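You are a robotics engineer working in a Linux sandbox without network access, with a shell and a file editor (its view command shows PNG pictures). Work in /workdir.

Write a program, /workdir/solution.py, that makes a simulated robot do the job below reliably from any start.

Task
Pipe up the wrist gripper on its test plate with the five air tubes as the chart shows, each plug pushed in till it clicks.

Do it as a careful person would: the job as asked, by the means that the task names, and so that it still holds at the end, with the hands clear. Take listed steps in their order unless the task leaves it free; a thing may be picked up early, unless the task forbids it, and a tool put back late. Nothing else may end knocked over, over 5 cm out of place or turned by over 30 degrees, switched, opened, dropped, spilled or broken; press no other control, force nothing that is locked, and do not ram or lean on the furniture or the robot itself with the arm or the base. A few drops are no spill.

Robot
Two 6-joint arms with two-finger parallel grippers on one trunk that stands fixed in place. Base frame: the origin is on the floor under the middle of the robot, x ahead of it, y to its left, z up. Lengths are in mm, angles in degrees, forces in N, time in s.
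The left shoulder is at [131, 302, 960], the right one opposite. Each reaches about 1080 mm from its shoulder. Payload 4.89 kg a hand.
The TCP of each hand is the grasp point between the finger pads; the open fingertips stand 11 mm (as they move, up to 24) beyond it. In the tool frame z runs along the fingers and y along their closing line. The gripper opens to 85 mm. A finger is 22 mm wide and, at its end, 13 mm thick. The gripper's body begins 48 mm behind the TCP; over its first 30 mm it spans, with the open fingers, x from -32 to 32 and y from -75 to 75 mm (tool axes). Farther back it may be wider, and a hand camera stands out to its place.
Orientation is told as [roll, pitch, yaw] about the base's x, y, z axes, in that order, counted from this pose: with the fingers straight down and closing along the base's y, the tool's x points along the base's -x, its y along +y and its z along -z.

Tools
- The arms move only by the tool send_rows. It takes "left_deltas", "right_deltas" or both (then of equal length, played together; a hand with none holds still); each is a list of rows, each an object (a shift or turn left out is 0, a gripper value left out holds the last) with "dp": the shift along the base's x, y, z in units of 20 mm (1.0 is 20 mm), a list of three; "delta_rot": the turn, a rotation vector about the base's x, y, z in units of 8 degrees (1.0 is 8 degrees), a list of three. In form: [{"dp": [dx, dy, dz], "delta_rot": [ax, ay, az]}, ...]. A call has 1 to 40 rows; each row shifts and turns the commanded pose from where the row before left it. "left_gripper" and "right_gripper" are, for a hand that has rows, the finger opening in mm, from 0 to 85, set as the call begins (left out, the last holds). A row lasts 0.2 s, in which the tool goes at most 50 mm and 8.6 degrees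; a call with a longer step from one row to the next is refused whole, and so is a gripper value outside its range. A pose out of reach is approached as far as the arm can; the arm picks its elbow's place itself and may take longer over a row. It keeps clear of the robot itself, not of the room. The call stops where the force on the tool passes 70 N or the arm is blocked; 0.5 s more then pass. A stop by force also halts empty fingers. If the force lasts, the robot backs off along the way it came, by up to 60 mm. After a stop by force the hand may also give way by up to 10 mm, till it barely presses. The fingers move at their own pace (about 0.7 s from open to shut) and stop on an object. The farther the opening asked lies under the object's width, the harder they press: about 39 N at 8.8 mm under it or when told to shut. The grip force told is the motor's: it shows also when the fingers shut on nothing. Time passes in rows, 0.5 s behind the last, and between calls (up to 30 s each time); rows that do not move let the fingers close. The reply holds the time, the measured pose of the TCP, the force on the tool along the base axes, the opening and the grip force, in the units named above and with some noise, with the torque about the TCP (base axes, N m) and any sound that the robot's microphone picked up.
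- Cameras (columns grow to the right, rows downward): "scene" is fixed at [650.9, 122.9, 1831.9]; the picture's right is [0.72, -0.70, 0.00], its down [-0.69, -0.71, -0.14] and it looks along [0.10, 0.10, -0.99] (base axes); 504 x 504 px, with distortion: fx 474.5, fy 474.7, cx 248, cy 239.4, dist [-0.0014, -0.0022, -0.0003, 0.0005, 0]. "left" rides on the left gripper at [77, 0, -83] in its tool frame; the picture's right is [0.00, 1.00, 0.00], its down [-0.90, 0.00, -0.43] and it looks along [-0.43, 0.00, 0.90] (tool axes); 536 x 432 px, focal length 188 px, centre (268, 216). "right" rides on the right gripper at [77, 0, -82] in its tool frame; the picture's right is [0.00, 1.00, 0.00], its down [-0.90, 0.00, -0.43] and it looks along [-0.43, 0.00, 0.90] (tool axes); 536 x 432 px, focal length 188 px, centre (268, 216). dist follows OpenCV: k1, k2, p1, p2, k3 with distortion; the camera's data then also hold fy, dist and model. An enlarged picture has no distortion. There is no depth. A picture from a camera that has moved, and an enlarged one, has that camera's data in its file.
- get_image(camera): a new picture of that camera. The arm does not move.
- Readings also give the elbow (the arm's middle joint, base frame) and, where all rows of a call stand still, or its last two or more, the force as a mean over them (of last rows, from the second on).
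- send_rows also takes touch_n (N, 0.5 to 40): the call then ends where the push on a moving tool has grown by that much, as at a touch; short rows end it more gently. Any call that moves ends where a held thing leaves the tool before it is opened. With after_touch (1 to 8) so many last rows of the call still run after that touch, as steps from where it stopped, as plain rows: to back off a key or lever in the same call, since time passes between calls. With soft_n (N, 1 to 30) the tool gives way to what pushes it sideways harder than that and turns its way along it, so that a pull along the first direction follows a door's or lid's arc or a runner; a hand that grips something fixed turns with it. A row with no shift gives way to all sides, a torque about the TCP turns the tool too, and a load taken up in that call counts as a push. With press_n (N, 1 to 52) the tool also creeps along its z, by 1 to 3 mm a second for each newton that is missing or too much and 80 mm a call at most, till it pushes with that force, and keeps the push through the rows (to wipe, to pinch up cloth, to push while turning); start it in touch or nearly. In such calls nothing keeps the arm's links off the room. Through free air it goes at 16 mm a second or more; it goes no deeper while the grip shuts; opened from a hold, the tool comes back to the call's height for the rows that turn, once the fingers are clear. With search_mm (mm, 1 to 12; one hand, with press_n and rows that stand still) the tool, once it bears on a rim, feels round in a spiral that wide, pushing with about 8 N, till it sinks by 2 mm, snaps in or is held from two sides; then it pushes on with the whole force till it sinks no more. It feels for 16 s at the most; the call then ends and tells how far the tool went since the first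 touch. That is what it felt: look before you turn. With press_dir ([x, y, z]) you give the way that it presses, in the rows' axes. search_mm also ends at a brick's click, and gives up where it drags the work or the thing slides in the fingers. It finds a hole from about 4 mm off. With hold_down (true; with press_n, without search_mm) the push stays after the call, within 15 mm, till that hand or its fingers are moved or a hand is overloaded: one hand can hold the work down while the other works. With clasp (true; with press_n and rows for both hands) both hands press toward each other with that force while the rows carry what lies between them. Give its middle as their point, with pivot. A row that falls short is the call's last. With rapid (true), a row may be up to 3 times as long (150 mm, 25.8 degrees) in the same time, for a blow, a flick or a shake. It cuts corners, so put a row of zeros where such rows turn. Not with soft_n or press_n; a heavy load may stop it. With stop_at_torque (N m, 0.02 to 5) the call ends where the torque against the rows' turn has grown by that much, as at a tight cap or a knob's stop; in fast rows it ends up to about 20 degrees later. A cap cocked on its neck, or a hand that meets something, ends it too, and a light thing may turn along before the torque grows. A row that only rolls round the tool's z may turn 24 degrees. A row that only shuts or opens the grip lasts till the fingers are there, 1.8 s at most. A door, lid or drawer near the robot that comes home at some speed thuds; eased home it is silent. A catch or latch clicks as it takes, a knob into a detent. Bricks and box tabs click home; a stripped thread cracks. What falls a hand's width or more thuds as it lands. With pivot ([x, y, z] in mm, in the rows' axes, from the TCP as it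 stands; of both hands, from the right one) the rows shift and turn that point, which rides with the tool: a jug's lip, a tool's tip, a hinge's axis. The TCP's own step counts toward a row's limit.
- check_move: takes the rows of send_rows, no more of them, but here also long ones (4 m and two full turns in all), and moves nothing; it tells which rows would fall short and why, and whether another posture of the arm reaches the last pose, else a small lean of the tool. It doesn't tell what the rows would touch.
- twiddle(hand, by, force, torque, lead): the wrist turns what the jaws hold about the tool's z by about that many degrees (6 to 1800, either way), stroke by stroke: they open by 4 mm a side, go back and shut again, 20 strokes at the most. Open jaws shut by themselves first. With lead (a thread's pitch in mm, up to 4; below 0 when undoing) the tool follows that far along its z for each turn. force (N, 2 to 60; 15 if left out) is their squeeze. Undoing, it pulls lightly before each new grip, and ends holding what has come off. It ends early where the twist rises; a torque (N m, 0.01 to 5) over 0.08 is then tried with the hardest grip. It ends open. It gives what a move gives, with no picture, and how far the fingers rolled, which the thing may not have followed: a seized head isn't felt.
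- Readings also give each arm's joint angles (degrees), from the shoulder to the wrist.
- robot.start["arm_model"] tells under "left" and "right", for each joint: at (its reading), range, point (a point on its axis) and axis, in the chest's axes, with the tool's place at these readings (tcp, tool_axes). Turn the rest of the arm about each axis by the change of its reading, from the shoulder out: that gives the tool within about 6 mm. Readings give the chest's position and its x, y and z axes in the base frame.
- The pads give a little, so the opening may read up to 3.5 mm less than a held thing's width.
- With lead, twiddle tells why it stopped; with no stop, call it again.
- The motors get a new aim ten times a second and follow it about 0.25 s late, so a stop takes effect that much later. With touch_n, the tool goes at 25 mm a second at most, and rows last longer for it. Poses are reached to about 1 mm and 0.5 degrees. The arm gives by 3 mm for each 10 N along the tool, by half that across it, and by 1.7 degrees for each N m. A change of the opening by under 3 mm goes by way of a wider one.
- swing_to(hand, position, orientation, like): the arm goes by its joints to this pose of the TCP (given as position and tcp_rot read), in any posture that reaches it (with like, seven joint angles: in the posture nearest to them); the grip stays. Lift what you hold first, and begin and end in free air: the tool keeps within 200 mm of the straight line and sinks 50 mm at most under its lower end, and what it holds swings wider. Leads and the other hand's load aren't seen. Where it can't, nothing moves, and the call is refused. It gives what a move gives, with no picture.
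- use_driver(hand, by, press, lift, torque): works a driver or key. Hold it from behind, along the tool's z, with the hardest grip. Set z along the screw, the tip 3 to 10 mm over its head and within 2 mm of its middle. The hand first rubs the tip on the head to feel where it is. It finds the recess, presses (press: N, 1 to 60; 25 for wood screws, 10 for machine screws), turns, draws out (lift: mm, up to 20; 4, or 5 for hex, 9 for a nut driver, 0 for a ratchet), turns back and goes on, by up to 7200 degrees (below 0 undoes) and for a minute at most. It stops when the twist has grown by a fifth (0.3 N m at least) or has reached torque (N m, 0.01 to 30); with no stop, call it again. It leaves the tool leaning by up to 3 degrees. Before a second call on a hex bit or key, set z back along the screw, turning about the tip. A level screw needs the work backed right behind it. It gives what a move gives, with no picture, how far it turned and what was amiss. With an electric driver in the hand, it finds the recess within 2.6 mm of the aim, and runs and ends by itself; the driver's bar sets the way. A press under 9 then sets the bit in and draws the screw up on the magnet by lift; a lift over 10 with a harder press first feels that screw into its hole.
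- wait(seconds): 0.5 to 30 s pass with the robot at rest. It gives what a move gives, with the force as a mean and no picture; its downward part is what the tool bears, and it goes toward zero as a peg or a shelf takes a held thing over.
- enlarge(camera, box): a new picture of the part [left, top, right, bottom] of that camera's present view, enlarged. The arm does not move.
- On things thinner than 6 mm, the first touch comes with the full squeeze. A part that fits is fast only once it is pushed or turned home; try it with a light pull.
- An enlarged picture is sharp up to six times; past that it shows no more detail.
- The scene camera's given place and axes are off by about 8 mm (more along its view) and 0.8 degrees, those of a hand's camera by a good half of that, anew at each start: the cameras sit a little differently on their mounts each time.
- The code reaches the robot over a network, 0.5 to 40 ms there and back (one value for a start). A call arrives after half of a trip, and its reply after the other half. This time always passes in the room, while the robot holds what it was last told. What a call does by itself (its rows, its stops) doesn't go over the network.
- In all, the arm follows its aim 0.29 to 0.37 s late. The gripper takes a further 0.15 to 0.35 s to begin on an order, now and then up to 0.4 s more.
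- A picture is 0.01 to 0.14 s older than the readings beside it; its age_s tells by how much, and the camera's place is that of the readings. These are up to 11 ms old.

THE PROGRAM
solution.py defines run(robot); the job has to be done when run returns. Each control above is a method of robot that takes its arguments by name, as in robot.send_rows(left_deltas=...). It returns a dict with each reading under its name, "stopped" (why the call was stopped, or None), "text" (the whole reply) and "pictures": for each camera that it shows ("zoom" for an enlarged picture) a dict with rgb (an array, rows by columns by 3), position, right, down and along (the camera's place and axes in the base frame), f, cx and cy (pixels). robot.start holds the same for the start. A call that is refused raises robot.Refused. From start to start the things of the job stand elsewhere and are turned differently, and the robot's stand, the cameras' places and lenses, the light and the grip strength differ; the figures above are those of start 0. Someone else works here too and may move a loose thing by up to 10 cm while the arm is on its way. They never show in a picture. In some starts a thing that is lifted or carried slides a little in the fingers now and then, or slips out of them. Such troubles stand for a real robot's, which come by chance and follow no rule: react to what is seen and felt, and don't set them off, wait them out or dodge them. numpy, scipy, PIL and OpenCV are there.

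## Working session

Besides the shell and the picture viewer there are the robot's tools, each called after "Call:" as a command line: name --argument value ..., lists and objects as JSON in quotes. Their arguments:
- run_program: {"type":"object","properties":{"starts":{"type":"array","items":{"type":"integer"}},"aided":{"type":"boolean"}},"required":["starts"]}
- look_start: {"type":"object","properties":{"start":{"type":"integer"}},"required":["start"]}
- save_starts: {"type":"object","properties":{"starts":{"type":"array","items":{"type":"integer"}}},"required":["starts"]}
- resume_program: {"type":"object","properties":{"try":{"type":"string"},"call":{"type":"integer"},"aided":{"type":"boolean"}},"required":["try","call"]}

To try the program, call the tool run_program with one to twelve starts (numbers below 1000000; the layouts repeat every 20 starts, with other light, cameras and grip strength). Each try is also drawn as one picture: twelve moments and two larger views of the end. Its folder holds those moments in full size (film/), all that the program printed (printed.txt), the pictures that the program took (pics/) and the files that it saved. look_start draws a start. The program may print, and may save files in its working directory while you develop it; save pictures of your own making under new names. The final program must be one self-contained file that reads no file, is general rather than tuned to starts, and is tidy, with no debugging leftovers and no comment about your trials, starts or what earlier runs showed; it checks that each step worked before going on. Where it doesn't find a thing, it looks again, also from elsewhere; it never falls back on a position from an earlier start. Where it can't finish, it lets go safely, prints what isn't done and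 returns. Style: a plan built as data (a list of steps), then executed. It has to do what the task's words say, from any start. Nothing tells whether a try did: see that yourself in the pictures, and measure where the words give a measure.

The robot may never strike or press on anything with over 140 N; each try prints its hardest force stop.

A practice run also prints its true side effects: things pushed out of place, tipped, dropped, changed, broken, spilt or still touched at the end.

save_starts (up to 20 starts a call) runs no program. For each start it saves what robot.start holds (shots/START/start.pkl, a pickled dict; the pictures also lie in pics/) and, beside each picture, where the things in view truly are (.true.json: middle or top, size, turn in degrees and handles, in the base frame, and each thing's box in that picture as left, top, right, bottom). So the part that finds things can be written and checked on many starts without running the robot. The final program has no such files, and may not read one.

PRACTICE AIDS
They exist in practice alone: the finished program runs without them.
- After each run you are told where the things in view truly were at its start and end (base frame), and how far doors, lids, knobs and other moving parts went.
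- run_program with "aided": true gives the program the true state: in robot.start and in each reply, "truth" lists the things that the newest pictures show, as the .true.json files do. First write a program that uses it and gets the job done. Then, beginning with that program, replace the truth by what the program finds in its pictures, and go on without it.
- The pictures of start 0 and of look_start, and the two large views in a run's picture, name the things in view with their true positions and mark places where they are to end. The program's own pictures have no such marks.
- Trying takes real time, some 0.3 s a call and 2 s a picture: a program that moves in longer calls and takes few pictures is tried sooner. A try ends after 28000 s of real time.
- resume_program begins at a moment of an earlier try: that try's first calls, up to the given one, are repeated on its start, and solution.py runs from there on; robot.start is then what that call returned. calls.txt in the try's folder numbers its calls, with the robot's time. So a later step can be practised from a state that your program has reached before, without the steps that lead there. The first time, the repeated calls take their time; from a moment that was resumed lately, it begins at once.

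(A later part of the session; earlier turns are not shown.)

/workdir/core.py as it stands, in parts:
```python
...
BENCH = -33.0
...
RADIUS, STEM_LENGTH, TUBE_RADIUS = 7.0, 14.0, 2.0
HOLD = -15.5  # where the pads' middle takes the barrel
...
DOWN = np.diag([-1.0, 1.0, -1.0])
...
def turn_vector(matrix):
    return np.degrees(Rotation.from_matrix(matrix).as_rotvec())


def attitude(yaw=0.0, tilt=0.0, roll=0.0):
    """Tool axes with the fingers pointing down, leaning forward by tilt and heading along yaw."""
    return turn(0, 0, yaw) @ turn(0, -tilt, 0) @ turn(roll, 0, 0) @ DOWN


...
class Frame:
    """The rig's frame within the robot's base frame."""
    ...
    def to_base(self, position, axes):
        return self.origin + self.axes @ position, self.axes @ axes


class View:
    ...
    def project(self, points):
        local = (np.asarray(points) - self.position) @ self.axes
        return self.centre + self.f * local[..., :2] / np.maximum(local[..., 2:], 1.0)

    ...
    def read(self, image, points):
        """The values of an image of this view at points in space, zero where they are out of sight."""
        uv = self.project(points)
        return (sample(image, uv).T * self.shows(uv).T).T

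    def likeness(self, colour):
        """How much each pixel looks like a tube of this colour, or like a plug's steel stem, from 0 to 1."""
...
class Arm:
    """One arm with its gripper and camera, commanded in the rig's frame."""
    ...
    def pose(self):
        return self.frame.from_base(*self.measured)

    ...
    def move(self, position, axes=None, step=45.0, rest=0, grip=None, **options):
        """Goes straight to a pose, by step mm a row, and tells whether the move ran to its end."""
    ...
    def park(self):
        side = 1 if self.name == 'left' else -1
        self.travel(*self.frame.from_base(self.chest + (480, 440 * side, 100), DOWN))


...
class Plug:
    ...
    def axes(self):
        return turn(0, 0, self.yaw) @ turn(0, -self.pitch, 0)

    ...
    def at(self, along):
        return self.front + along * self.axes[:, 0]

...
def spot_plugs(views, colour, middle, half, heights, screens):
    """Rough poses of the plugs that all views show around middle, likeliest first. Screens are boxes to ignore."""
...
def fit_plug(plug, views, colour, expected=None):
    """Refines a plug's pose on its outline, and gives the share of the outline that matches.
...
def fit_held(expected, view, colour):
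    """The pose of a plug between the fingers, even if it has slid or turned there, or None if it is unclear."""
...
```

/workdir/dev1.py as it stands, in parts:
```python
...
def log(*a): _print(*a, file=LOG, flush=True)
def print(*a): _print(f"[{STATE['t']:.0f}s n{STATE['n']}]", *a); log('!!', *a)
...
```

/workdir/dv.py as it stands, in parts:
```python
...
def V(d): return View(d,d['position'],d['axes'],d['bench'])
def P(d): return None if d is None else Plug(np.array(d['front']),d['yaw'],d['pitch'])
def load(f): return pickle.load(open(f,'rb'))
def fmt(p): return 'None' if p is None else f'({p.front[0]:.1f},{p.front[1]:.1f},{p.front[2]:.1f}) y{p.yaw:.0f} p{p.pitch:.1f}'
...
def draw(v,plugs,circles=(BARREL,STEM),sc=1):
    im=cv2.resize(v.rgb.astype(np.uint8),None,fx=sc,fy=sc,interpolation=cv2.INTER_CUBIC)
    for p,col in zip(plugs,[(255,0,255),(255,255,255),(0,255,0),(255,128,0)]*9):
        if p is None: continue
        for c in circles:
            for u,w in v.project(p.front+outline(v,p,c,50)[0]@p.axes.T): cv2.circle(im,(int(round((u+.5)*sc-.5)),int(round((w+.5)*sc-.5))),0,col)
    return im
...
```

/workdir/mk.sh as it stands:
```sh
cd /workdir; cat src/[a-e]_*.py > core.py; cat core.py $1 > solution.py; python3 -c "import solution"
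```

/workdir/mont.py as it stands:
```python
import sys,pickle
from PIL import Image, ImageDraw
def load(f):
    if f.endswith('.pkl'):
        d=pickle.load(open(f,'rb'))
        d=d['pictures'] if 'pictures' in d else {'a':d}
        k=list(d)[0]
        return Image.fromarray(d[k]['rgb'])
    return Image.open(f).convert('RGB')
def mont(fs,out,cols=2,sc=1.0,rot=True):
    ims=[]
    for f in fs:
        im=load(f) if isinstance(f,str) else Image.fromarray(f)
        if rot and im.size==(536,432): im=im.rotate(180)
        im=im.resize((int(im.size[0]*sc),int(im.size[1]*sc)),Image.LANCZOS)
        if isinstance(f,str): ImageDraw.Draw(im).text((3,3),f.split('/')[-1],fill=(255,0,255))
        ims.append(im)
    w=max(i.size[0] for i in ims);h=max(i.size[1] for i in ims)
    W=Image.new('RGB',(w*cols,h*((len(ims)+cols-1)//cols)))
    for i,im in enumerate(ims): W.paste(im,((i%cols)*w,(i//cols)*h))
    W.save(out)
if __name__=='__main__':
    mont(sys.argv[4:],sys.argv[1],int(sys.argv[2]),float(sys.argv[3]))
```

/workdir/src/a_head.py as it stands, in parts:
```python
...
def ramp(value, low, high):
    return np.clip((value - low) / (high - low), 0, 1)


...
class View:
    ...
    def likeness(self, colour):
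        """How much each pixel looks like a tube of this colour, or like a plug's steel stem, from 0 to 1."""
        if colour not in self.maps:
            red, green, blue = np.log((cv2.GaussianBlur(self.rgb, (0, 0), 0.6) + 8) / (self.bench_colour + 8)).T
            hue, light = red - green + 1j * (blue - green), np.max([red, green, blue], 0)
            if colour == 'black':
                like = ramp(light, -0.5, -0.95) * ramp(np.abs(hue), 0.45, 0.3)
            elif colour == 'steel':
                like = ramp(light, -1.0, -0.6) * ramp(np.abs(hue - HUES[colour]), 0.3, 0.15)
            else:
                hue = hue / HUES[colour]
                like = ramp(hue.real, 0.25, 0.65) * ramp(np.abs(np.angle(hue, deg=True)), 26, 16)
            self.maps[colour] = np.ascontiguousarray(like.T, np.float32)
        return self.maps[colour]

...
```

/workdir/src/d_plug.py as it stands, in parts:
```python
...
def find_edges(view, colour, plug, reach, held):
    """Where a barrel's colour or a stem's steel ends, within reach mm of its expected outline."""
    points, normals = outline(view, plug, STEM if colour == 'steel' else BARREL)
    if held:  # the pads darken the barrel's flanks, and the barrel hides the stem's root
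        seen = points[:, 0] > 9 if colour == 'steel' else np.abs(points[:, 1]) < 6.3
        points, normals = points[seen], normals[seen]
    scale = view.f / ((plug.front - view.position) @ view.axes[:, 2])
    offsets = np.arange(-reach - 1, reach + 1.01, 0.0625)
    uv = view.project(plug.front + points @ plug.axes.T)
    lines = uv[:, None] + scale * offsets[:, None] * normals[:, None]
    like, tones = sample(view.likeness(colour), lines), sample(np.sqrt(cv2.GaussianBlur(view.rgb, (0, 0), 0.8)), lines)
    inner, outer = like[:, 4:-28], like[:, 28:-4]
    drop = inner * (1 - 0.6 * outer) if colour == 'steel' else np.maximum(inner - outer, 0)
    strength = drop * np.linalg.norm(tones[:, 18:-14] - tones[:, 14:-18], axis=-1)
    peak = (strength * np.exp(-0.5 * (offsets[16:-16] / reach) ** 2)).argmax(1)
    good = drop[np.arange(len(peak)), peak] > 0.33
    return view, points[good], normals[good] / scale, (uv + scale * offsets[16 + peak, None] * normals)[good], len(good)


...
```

View /workdir/v/a.png

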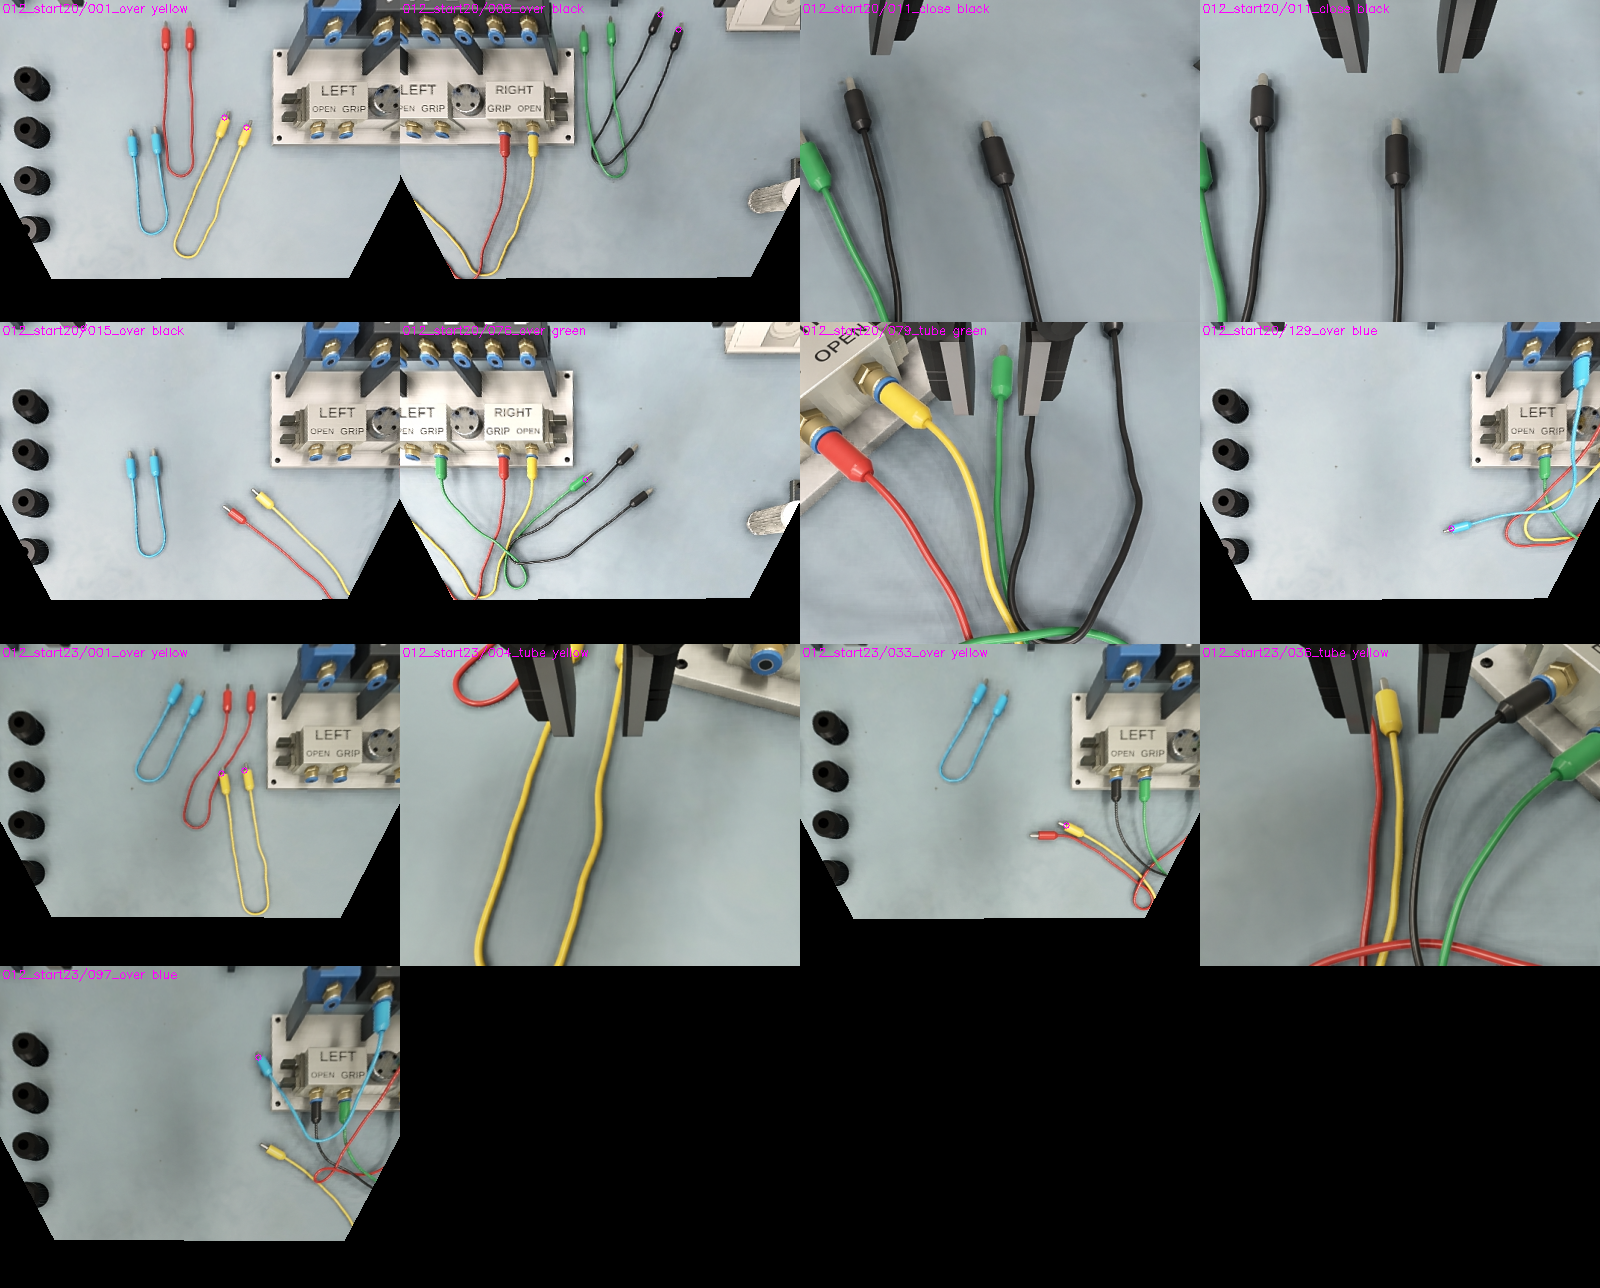

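```bash
cd /workdir && tail -2 runs/012_start20/printed.txt; tail -1 runs/012_start23/printed.txt; cat > w1.py <<'E'
from dv import *
ims=[]
for f in ['runs/012_start20/011_close.pkl','runs/012_start20/013_close.pkl','runs/012_start23/017_close.pkl']:
    d=load(f);views=[V(v) for v in d['views']];plug=P(d['plug'])
    gs=spot_plugs(views,'black',plug.at(HOLD)[:2],(50,50),BENCH+RADIUS+np.arange(0,31,6),[])
    print(f,'true',fmt(P(d['true'])))
    for g in gs:
        p,m=fit_plug(g,views,'black');print('  ',fmt(g),'->',fmt(p),round(m,2))
    for v in views:
        u=v.project(P(d['true']).at(-10)).astype(int);s=np.s_[max(u[1]-70,0):u[1]+70,max(u[0]-70,0):u[0]+70]
        ims+= [cv2.resize(draw(v,[P(d['true'])])[s],(280,280)),cv2.resize(np.dstack([v.likeness('black')*255]*3).astype(np.uint8)[s],(280,280))]
mont(ims,'v/a.png',4,1,rot=False)
E
python3 w1.py
```

```text
[812s n133] {'B': np.float64(0.715247334793645), 'A': np.float64(0.20176272938587658), 'P': np.float64(-0.7005866188933965), 'AIR': np.float64(-0.7471128545001022)}
clicked 7 real 969 cpu 134
clicked 8 real 1282 cpu 118
runs/012_start20/011_close.pkl true (4.0,-310.6,-25.8) y-28 p0.0
   (8.0,-314.3,-26.0) y-30 p0.0 -> (4.0,-311.1,-27.1) y-27 p1.2 0.51
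runs/012_start20/013_close.pkl true (78.4,-253.1,-25.8) y-18 p0.0
   (81.1,-252.5,-26.0) y-15 p0.0 -> (79.0,-253.3,-26.8) y-18 p1.7 0.5
runs/012_start23/017_close.pkl true (2.1,-283.8,-26.0) y16 p0.0
   (4.6,-283.8,-26.0) y15 p0.0 -> (2.7,-283.8,-26.7) y17 p2.1 0.57
   (36.6,-333.8,-20.0) y0 p0.0 -> (35.6,-334.7,-25.8) y9 p2.0 0.51
   (-15.9,-332.3,-20.0) y-180 p0.0 -> (5.0,-342.8,-37.5) y-160 p-35.4 0.24
```

View /workdir/v/a.png

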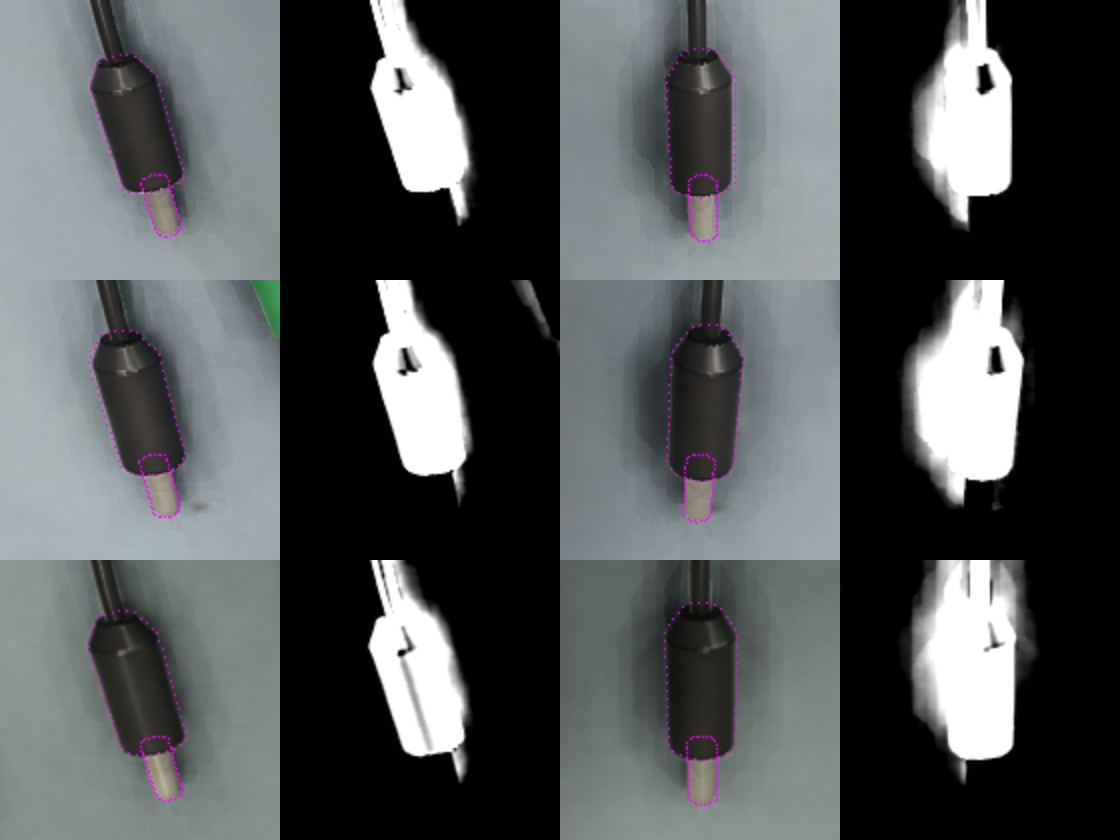

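```bash
cd /workdir && cat > w2.py <<'E'
from dv import *
np.set_printoptions(precision=2)
for f in ['runs/012_start20/011_close.pkl','runs/012_start23/017_close.pkl','runs/012_start23/024_close.pkl']:
    d=load(f);views=[V(v) for v in d['views']];p=P(d['true'])
    for v in views:
        pts=p.at(-12)+np.array([-40,-20,-14,-10,-8.5,-6,-3,0,3,6,8.5,10,14,20,40])[:,None]*p.axes[:,1]
        l=np.log((v.read(cv2.GaussianBlur(v.rgb,(0,0),.6),pts)+8)/(v.bench_colour+8))
        print('L',l.max(1));print('  b-r',l[:,2]-l[:,0])
d=load('runs/012_start20/008_over.pkl');v=V(d['view'])
for p in d['truth']['black']:
    p=P(p)
    for al in (-12,-60):
        pts=p.at(al)+np.array([-20,-14,-10,-6,-3,-1,0,1,3,6,10,14,20])[:,None]*p.axes[:,1]
        l=np.log((v.read(cv2.GaussianBlur(v.rgb,(0,0),.6),pts)+8)/(v.bench_colour+8))
        print('over L',l.max(1))
E
python3 w2.py
```

```text
L [-0.12 -0.12 -0.2  -0.34 -0.36 -1.37 -1.21 -1.09 -1.27 -1.66 -1.16 -0.86 -0.44 -0.27 -0.31]
  b-r [ 0.01  0.01  0.    0.03  0.01 -0.09 -0.16 -0.15 -0.12 -0.02  0.05  0.02  0.02  0.02  0.  ]
L [-0.33 -0.34 -0.67 -0.98 -1.03 -1.66 -1.44 -1.11 -1.1  -1.03 -0.42 -0.4  -0.23 -0.16 -0.11]
  b-r [ 0.01  0.03  0.04  0.05  0.06 -0.01 -0.14 -0.16 -0.14 -0.02  0.02  0.02  0.01  0.02 -0.01]
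L [-0.19 -0.11 -0.16 -0.33 -0.34 -1.19 -1.02 -0.94 -1.15 -1.51 -0.91 -0.69 -0.34 -0.18 -0.19]
  b-r [ 0.02 -0.01 -0.01 -0.   -0.04 -0.19 -0.19 -0.18 -0.15 -0.08  0.02  0.04  0.02  0.01  0.01]
L [-0.58 -0.38 -0.55 -0.82 -0.94 -1.71 -1.42 -1.19 -1.2  -1.17 -0.48 -0.45 -0.27 -0.2  -0.17]
  b-r [ 0.02 -0.01 -0.01  0.01  0.02 -0.07 -0.19 -0.21 -0.2  -0.11  0.02  0.01  0.    0.    0.01]
L [ 0.11 -0.04 -0.14 -0.51 -0.68 -1.39 -1.14 -0.93 -0.8  -0.91  0.    0.01  0.08  0.14  0.14]
  b-r [ 0.    0.01  0.18  0.03  0.03 -0.01 -0.1  -0.16 -0.17 -0.16 -0.01  0.01  0.    0.01  0.01]
L [-0.21 -0.35 -0.3  -0.82 -0.98 -1.41 -1.33 -1.24 -1.24 -1.14 -0.9  -0.74 -0.34 -0.17 -0.1 ]
  b-r [ 0.    0.02  0.14  0.05  0.05 -0.05 -0.15 -0.21 -0.17 -0.11  0.03  0.03  0.03  0.01  0.01]
over L [-0.19 -0.27 -0.46 -1.28 -1.29 -1.25 -1.25 -1.27 -1.33 -0.45 -0.14 -0.11 -0.08]
over L [-0.1  -0.13 -0.2  -0.28 -0.64 -1.15 -0.74 -0.43 -0.2  -0.17 -0.11 -0.08 -0.08]
over L [-0.17 -0.26 -0.34 -1.17 -1.33 -1.26 -1.25 -1.24 -1.26 -0.66 -0.22 -0.2  -0.21]
over L [-0.14 -0.15 -0.17 -0.26 -0.55 -1.3  -1.07 -0.67 -0.25 -0.22 -0.15 -0.12 -0.11]
```

```bash
cd /workdir && python3 - <<'E'
import re
s=open('src/a_head.py').read()
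s=s.replace("""            if colour == 'black':
                like = ramp(light, -0.5, -0.95) * ramp(np.abs(hue), 0.45, 0.3)
""","""            if colour == 'black':  # it is a little warmer than the shadows on the bench
                like = ramp(light, -0.5, -0.8) * ramp(light + 3 * (blue - red), -0.8, -1.2) * ramp(np.abs(hue), 0.45, 0.3)
""")
open('src/a_head.py','w').write(s)
E
sh mk.sh dev1.py; rm -f log.txt; python3 w1.py; ls runs/011_start20 | grep -c close; cat > w3.py <<'E'
from dv import *
for f in sorted(glob.glob('runs/01[0-9]*/*_close.pkl')):
    d=load(f)
    if d['colour']!='black':continue
    views=[V(v) for v in d['views']];plug=P(d['plug'])
    gs=spot_plugs(views,'black',plug.at(HOLD)[:2],(50,50),BENCH+RADIUS+np.arange(0,31,6),[])
    print(f,'true',fmt(P(d.get('true'))),[(fmt(p),round(m,2)) for p,m in [fit_plug(g,views,'black') for g in gs]])
for f in sorted(glob.glob('runs/01[0-9]*/*_held.pkl')):
    d=load(f)
    if d['colour']!='black' or not d.get('local'):continue
    p,m=fit_held(P(d['held']),V(d['view']),'black');print(f,fmt(P(d['true'])),fmt(p),round(m,2))
E
python3 w3.py
```

```text
runs/012_start20/011_close.pkl true (4.0,-310.6,-25.8) y-28 p0.0
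   (6.5,-312.8,-26.0) y-30 p0.0 -> (3.9,-311.0,-27.1) y-28 p-0.7 0.9
runs/012_start20/013_close.pkl true (78.4,-253.1,-25.8) y-18 p0.0
   (82.6,-254.0,-26.0) y-15 p0.0 -> (78.9,-253.2,-26.9) y-18 p-0.3 0.73
runs/012_start23/017_close.pkl true (2.1,-283.8,-26.0) y16 p0.0
   (4.6,-283.8,-26.0) y15 p0.0 -> (2.6,-283.9,-26.6) y17 p1.1 0.83
   (38.1,-335.3,-20.0) y0 p0.0 -> (36.0,-335.1,-26.2) y9 p1.8 0.64
9
runs/011_start20/011_close.pkl true None [('(180.0,-312.2,-28.8) y-19 p1.4', np.float64(0.51)), ('(203.1,-279.0,-27.3) y-23 p-2.5', np.float64(0.53)), ('(180.4,-312.4,-29.0) y-19 p2.8', np.float64(0.54)), ('(203.4,-279.0,-27.5) y-23 p-2.1', np.float64(0.47))]
runs/011_start20/013_close.pkl true None [('(-67.4,-392.4,-26.4) y-94 p-1.8', np.float64(0.84))]
runs/012_start20/011_close.pkl true (4.0,-310.6,-25.8) y-28 p0.0 [('(3.9,-311.0,-27.1) y-28 p-0.7', np.float64(0.9))]
runs/012_start20/013_close.pkl true (78.4,-253.1,-25.8) y-18 p0.0 [('(78.9,-253.2,-26.9) y-18 p-0.3', np.float64(0.73))]
runs/012_start23/017_close.pkl true (2.1,-283.8,-26.0) y16 p0.0 [('(2.6,-283.9,-26.6) y17 p1.1', np.float64(0.83)), ('(36.0,-335.1,-26.2) y9 p1.8', np.float64(0.64))]
runs/012_start23/024_close.pkl true (-83.6,-161.8,-25.8) y-75 p1.0 [('(-83.0,-162.4,-27.6) y-74 p-2.0', np.float64(0.81))]
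runs/012_start23/028_close.pkl true (-54.7,-106.3,-26.0) y-51 p0.0 [('(-54.5,-106.9,-27.9) y-50 p-2.5', np.float64(0.64))]
runs/012_start23/018_held.pkl (15.8,-0.3,-18.6) y0 p-1.5 (15.6,0.2,-17.9) y0 p-3.1 0.82
runs/012_start23/029_held.pkl (16.2,0.1,-23.1) y0 p-12.9 (16.4,0.2,-23.6) y-1 p-13.0 0.8
```

View /workdir/v/a.png

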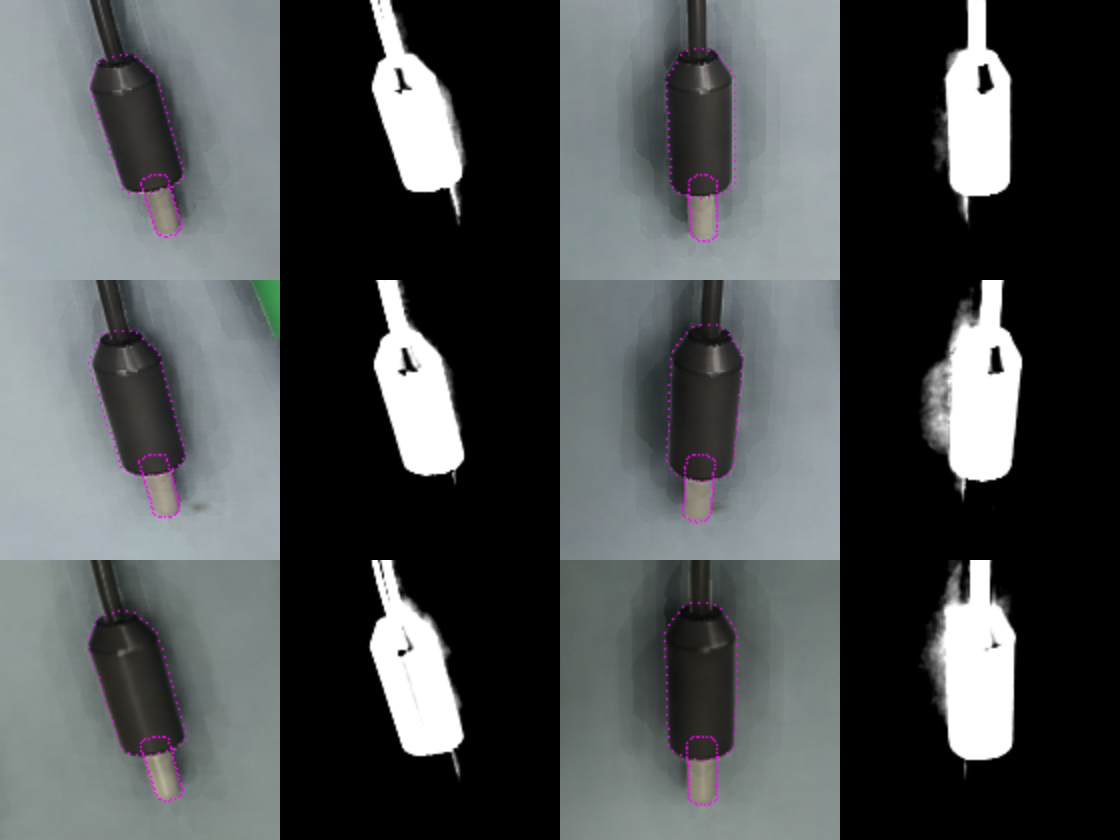

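```bash
cd /workdir && python3 - <<'E'
s=open('src/d_plug.py').read()
s=s.replace("""    drop = inner * (1 - 0.6 * outer) if colour == 'steel' else np.maximum(inner - outer, 0)
""","""    drop = inner * (1 - 0.6 * outer) if colour == 'steel' else np.maximum(inner - outer, 0)
    if colour == 'black':  # its shadow looks black too, but is lighter
        drop = np.maximum(drop, inner * ramp(tones[:, 28:-4, 2] / (tones[:, 4:-28, 2] + 0.1), 1.08, 1.25))
""")
open('src/d_plug.py','w').write(s)
E
sh mk.sh dev1.py; rm -f log.txt; python3 w3.py; cat lay.py | head -30; python3 - <<'E'
import json,glob,numpy as np
for s in range(20):
    f=glob.glob(f'shots/{s}/**/*scene*.true.json',recursive=True)[0];t=json.load(open(f))
    t=t if isinstance(t,list) else t.get('things',t)
    o=[]
    for c in ['blue','red','yellow','green','black']:
        o.append(c[:3]+' '+' '.join(f"({x['centre'][0]-816+8:.0f},{x['centre'][1]-180:.0f})" for x in t if x['name']==c+' tube plug'))
    print(s,' | '.join(o))
E
```

```text
runs/011_start20/011_close.pkl true None [('(179.2,-312.1,-28.3) y-19 p-2.0', np.float64(0.6)), ('(203.3,-279.0,-27.6) y-24 p-3.3', np.float64(0.47)), ('(179.1,-312.0,-28.3) y-19 p-2.5', np.float64(0.59)), ('(203.3,-279.0,-27.6) y-23 p-3.7', np.float64(0.47))]
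runs/011_start20/013_close.pkl true None [('(-67.4,-392.4,-26.5) y-93 p-2.4', np.float64(0.87))]
runs/012_start20/011_close.pkl true (4.0,-310.6,-25.8) y-28 p0.0 [('(4.0,-311.1,-27.2) y-28 p-1.5', np.float64(0.96))]
runs/012_start20/013_close.pkl true (78.4,-253.1,-25.8) y-18 p0.0 [('(78.8,-253.3,-27.0) y-18 p-2.1', np.float64(0.96))]
runs/012_start23/017_close.pkl true (2.1,-283.8,-26.0) y16 p0.0 [('(2.6,-284.1,-27.2) y15 p-3.6', np.float64(0.91)), ('(36.7,-335.6,-27.4) y8 p-2.3', np.float64(0.67))]
runs/012_start23/024_close.pkl true (-83.6,-161.8,-25.8) y-75 p1.0 [('(-83.0,-162.4,-27.7) y-73 p-2.5', np.float64(0.76))]
runs/012_start23/028_close.pkl true (-54.7,-106.3,-26.0) y-51 p0.0 [('(-54.4,-106.8,-27.8) y-50 p-2.4', np.float64(0.7))]
runs/012_start23/018_held.pkl (15.8,-0.3,-18.6) y0 p-1.5 (15.7,0.2,-18.0) y-0 p-3.1 0.89
runs/012_start23/029_held.pkl (16.2,0.1,-23.1) y0 p-12.9 (16.3,0.2,-23.6) y-0 p-12.9 0.87
import json,glob,pickle,numpy as np,cv2
from mont import mont
from t3 import proj
ims=[]
for s in range(20):
    c=pickle.load(open(f'shots/{s}/start.pkl','rb'))['pictures']['scene']
    res=2.2
    X,Y=np.meshgrid(np.arange(1090,580,-res),np.arange(640,-220,-res),indexing='ij')
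    uv=proj(c,np.stack([X,Y,X*0+750],-1)).astype(np.float32)
    im=cv2.remap(c['rgb'],uv[...,0],uv[...,1],cv2.INTER_CUBIC)
    cv2.putText(im,str(s),(2,14),0,0.5,(255,0,255));ims.append(im)
    T=json.load(open(glob.glob(f'shots/{s}/pics/*scene.true.json')[0]))['things']
    print(s,' '.join(f"{t['name'][:3]}({t['centre'][0]:.0f},{t['centre'][1]:.0f},{t['yaw']+90:.0f})" for t in T if 'plug' in t['name']))
mont(ims,'v/a.png',4,1)
0 blu (10,368) (14,330) | red (180,315) (180,277) | yel (39,223) (25,188) | gre (173,-160) (187,-203) | bla (203,-276) (178,-309)
1 blu (196,255) (191,217) | red (80,292) (89,255) | yel (79,199) (80,172) | gre (-31,-188) (-53,-217) | bla (27,-248) (2,-277)
2 blu (-43,361) (-29,325) | red (150,303) (153,265) | yel (78,221) (79,183) | gre (175,-193) (180,-231) | bla (32,-267) (36,-296)
3 blu (161,289) (143,256) | red (151,208) (150,170) | yel (20,213) (26,175) | gre (-25,-184) (-5,-217) | bla (102,-294) (120,-328)
4 blu (191,308) (196,271) | red (-45,283) (-56,247) | yel (133,253) (140,216) | gre (173,-185) (180,-222) | bla (76,-284) (72,-322)
5 blu (81,381) (77,343) | red (151,225) (149,187) | yel (0,209) (14,174) | gre (-14,-166) (-25,-203) | bla (186,-278) (201,-313)
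6 blu (167,397) (164,359) | red (169,298) (153,263) | yel (33,262) (35,224) | gre (-46,-32) (-60,-68) | bla (207,-209) (220,-244)
7 blu (30,384) (31,346) | red (162,214) (163,176) | yel (78,210) (74,172) | gre (145,-180) (150,-218) | bla (53,-294) (75,-325)
8 blu (199,289) (207,252) | red (118,324) (120,286) | yel (91,222) (100,185) | gre (188,-162) (179,-199) | bla (114,-275) (129,-310)
9 blu (168,354) (154,319) | red (63,291) (60,253) | yel (-34,215) (-16,182) | gre (-17,-185) (-14,-222) | bla (141,-215) (140,-253)
10 blu (-28,363) (-27,325) | red (84,299) (87,261) | yel (193,181) (199,144) | gre (-42,-63) (-60,-97) | bla (165,-238) (156,-275)
11 blu (157,352) (166,315) | red (93,298) (92,260) | yel (146,221) (131,181) | gre (-34,-162) (-17,-196) | bla (120,-203) (121,-241)
12 blu (211,287) (205,250) | red (-21,290) (-43,259) | yel (96,245) (92,207) | gre (-54,-118) (-36,-151) | bla (159,-224) (139,-256)
13 blu (-20,378) (-10,339) | red (108,296) (92,261) | yel (-51,133) (-47,95) | gre (191,-189) (194,-227) | bla (128,-253) (115,-288)
14 blu (175,277) (186,240) | red (56,298) (54,260) | yel (37,224) (38,186) | gre (-42,-124) (-42,-161) | bla (84,-258) (80,-296)
15 blu (127,365) (119,328) | red (192,245) (168,216) | yel (1,202) (-18,168) | gre (56,-182) (65,-219) | bla (12,-268) (-24,-309)
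16 blu (155,266) (171,231) | red (21,288) (7,253) | yel (90,241) (100,198) | gre (116,-172) (112,-197) | bla (141,-280) (122,-314)
17 blu (54,371) (74,339) | red (-6,280) (-18,244) | yel (119,259) (125,221) | gre (162,-214) (144,-247) | bla (43,-276) (26,-310)
18 blu (97,380) (86,344) | red (181,274) (160,242) | yel (87,265) (90,227) | gre (181,-168) (181,-206) | bla (163,-276) (162,-314)
19 blu (5,351) (-18,320) | red (190,314) (184,276) | yel (109,236) (131,205) | gre (-11,-182) (-33,-213) | bla (38,-294) (18,-326)
```

```bash
cd /workdir && cat > devp.py <<'E'
def run(robot):
    np.set_printoptions(precision=1,suppress=True)
    fr=Frame();fr.origin=np.array([816,180,773.]);a=Arm(robot,'left',fr);r=Arm(robot,'right',fr);r.park()
    def go(p,ax,step):
        goal=fr.to_base(np.array(p,float),ax);a.move(p,ax,step=step);a.commanded=goal
        out=[]
        for i in range(4):
            out.append(f"{a.pose[0]-p} {np.linalg.norm(turn_vector(a.pose[1]@ax.T)):.1f}")
            a.reply=robot.send_rows(left_deltas=[{}])
        print(step,p,' | '.join(out))
    for step in (45,25):
        for p,ax in (((-47,260,249),attitude(tilt=8)),((-47,-190,249),attitude(tilt=8)),((139,209,135),attitude(40)),((-100,100,135),attitude(-60))): go(p,ax,step)
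    print(a.reply['text']);print(list(a.reply))
    a.move((500,100,300),DOWN);print(a.reply['text'][:400],a.pose[0])
    a.reply=robot.send_rows(left_deltas=[{'dp':[-1,0,0]}]*3);print(a.reply['text'][:200],a.pose[0])
E
sh mk.sh devp.py
```

```text
(no output)
```

Call:
run_program --starts '[23]' --aided true

```text
start 23: the program ran to its end; ended at 64 s after 43 calls; force stops 0; side effects: none; picture: runs/013_start23/film.png
truly, at the start (base frame, mm): blue air tube middle [882.0, 495.0, 743.0]; blue tube plug middle [969.0, 469.0, 747.0], turned -118.0 degrees; blue tube plug middle [951.0, 436.0, 747.0], turned -118.0 degrees; red air tube middle [844.0, 409.0, 743.0]; red tube plug middle [959.0, 389.0, 747.0], turned -92.0 degrees; red tube plug middle [958.0, 351.0, 747.0], turned -92.0 degrees; yellow air tube middle [708.0, 354.0, 743.0]; yellow tube plug middle [828.0, 393.0, 747.0], turned -80.0 degrees; yellow tube plug middle [834.0, 356.0, 747.0], turned -80.0 degrees; green air tube middle [682.0, -86.0, 743.0]; green tube plug middle [783.0, -4.0, 747.0], turned -59.0 degrees; green tube plug middle [803.0, -37.0, 747.0], turned -59.0 degrees; black air tube middle [806.0, -192.0, 743.0]; black tube plug middle [910.0, -114.0, 747.0], turned -62.0 degrees; black tube plug middle [928.0, -147.0, 747.0], turned -62.0 degrees; star knob middle [745.0, -380.0, 887.0], turned -90.0 degrees
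truly, at the end (base frame, mm): blue air tube middle [882.0, 495.0, 743.0]; blue tube plug middle [969.0, 469.0, 747.0], turned -118.0 degrees; blue tube plug middle [951.0, 436.0, 747.0], turned -118.0 degrees; red air tube middle [844.0, 409.0, 743.0]; red tube plug middle [959.0, 389.0, 747.0], turned -92.0 degrees; red tube plug middle [958.0, 351.0, 747.0], turned -92.0 degrees; yellow air tube middle [708.0, 354.0, 743.0]; yellow tube plug middle [828.0, 393.0, 747.0], turned -80.0 degrees; yellow tube plug middle [834.0, 356.0, 747.0], turned -80.0 degrees; green air tube middle [682.0, -86.0, 743.0]; green tube plug middle [783.0, -4.0, 747.0], turned -59.0 degrees; green tube plug middle [803.0, -37.0, 747.0], turned -59.0 degrees; black air tube middle [806.0, -192.0, 743.0]; black tube plug middle [910.0, -114.0, 747.0], turned -62.0 degrees; black tube plug middle [928.0, -147.0, 747.0], turned -62.0 degrees; air tube chart middle [1147.0, 172.0, 963.0], turned -90.0 degrees
.9 -1.2] 0.3
45 (-100, 100, 135) [ 1.1  0.3 -0.7] 0.4 | [ 1.3  0.3 -0.6] 0.2 | [ 1.3  0.3 -0.6] 0.2 | [ 1.3  0.3 -0.6] 0.2
25 (-47, 260, 249) [-0.9  3.1 -1.4] 0.2 | [-0.9  3.  -1.3] 0.2 | [-0.9  3.1 -1.3] 0.2 | [-0.9  3.1 -1.3] 0.2
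25 (-47, -190, 249) [-1. -2. -1.] 0.3 | [-1.  -1.9 -0.9] 0.2 | [-1.  -1.9 -0.9] 0.2 | [-1.  -1.9 -0.9] 0.2
25 (139, 209, 135) [ 1.   1.1 -0.5] 0.4 | [ 1.   1.2 -0.3] 0.3 | [ 1.   1.2 -0.3] 0.3 | [ 1.   1.2 -0.3] 0.3
25 (-100, 100, 135) [-0.8  0.4 -0.6] 0.4 | [-0.9  0.3 -0.5] 0.2 | [-0.9  0.3 -0.4] 0.2 | [-0.9  0.3 -0.4] 0.2
t: 60.0
left_position: [715.1, 280.3, 907.6]
left_tcp_rot: [0.2, -0.1, -59.9]
left_ft_force: [-0.4, -0.3, -0.2]
left_mean force: [0.03, 0.04, -0.16]
left_wrist_torque: [-0.01, 0.0, 0.0]
left_gripper_width: 85.2
left_finger_force: 0.0
left_joint angles: [0.5, 29.3, 0.0, 88.3, 117.8, 90.0, -59.4]
left_elbow: [268.4, 412.2, 1334.1]
right_position: [481.1, -439.4, 1060.4]
right_tcp_rot: [0.0, 0.0, 0.0]
right_ft_force: [0.0, 1.1, -0.4]
right_mean force: [-0.2, -0.22, 0.1]
right_wrist_torque: [0.02, -0.01, 0.0]
right_gripper_width: 85.2
right_finger_force: 0.1
right_joint angles: [-21.2, -11.6, 0.0, 112.4, 100.9, 90.0, -21.2]
right_elbow: [-16.3, -382.7, 1378.0]
left joints allow a turn about the tool's z of: [110.0, -230.0]
chest position: [0.1, 0.0, 959.8]
chest axes: [[1.0, 0.0, 0.0], [0.0, 1.0, 0.0], [0.0, 0.0, 1.0]]
['stopped', 'text', 't', 'left_position', 'left_tcp_rot', 'left_ft_force', 'left_mean force', 'left_wrist_torque', 'left_gripper_width', 'left_finger_force', 'left_joint angles', 'left_elbow', 'right_position', 'right_tcp_rot', 'right_ft_force', 'right_mean force', 'right_wrist_torque', 'right_gripper_width', 'right_finger_force', 'right_joint angles', 'right_elbow', "left joints allow a turn about the tool's z of", 'chest position', 'chest axes', 'truth', 'pictures']
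t: 62.2
left_position: [939.5, 280.7, 966.4]
left_tcp_rot: [0.1, -0.4, -37.4]
left_ft_force: [0.2, -0.5, -1.0]
left_wrist_torque: [0.03, 0.05, 0.0]
left_gripper_width: 85.2
left_finger_force: 0.1
left_joint angles: [0.3, 71.6, 0.0, 1.5, 73.6, 89.8, -37.1]
left_elbow: [463.9, 411.5, 1096.0]
left hand out of reach, approached as far as the arm can: row 6 (row 6: joint 3 at its end (1 is at the shoul [123.5 100.7 193.4]
t: 63.5
left_position: [878.1, 281.7, 969.3]
left_tcp_rot: [0.1, -0.4, -37.4]
left_ft_force: [-0.1, -0.2, 0.0]
left_wrist_torque: [0.02, -0.02, 0.0]
left_gripper_width: 85.2
left_finger_force: 0.0
lef [ 62.1 101.7 196.3]
```

```bash
cd /workdir && head -5 runs/013_start23/printed.txt
```

```text
45 (-47, 260, 249) [-2.4 -1.2 -0.2] 0.0 | [-2.4 -1.  -0.1] 0.1 | [-2.4 -1.  -0.1] 0.1 | [-2.4 -1.  -0.1] 0.1
45 (-47, -190, 249) [ 1.3 -2.1  1.9] 0.1 | [ 1.4 -1.9  2.2] 0.1 | [ 1.3 -1.9  2.2] 0.1 | [ 1.3 -1.9  2.2] 0.1
45 (139, 209, 135) [ 0.3 -1.1 -1. ] 0.3 | [-0.5 -0.7 -0.9] 0.3 | [-0.4 -0.9 -1.2] 0.3 | [-0.4 -0.9 -1.2] 0.3
45 (-100, 100, 135) [ 1.1  0.3 -0.7] 0.4 | [ 1.3  0.3 -0.6] 0.2 | [ 1.3  0.3 -0.6] 0.2 | [ 1.3  0.3 -0.6] 0.2
25 (-47, 260, 249) [-0.9  3.1 -1.4] 0.2 | [-0.9  3.  -1.3] 0.2 | [-0.9  3.1 -1.3] 0.2 | [-0.9  3.1 -1.3] 0.2
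```

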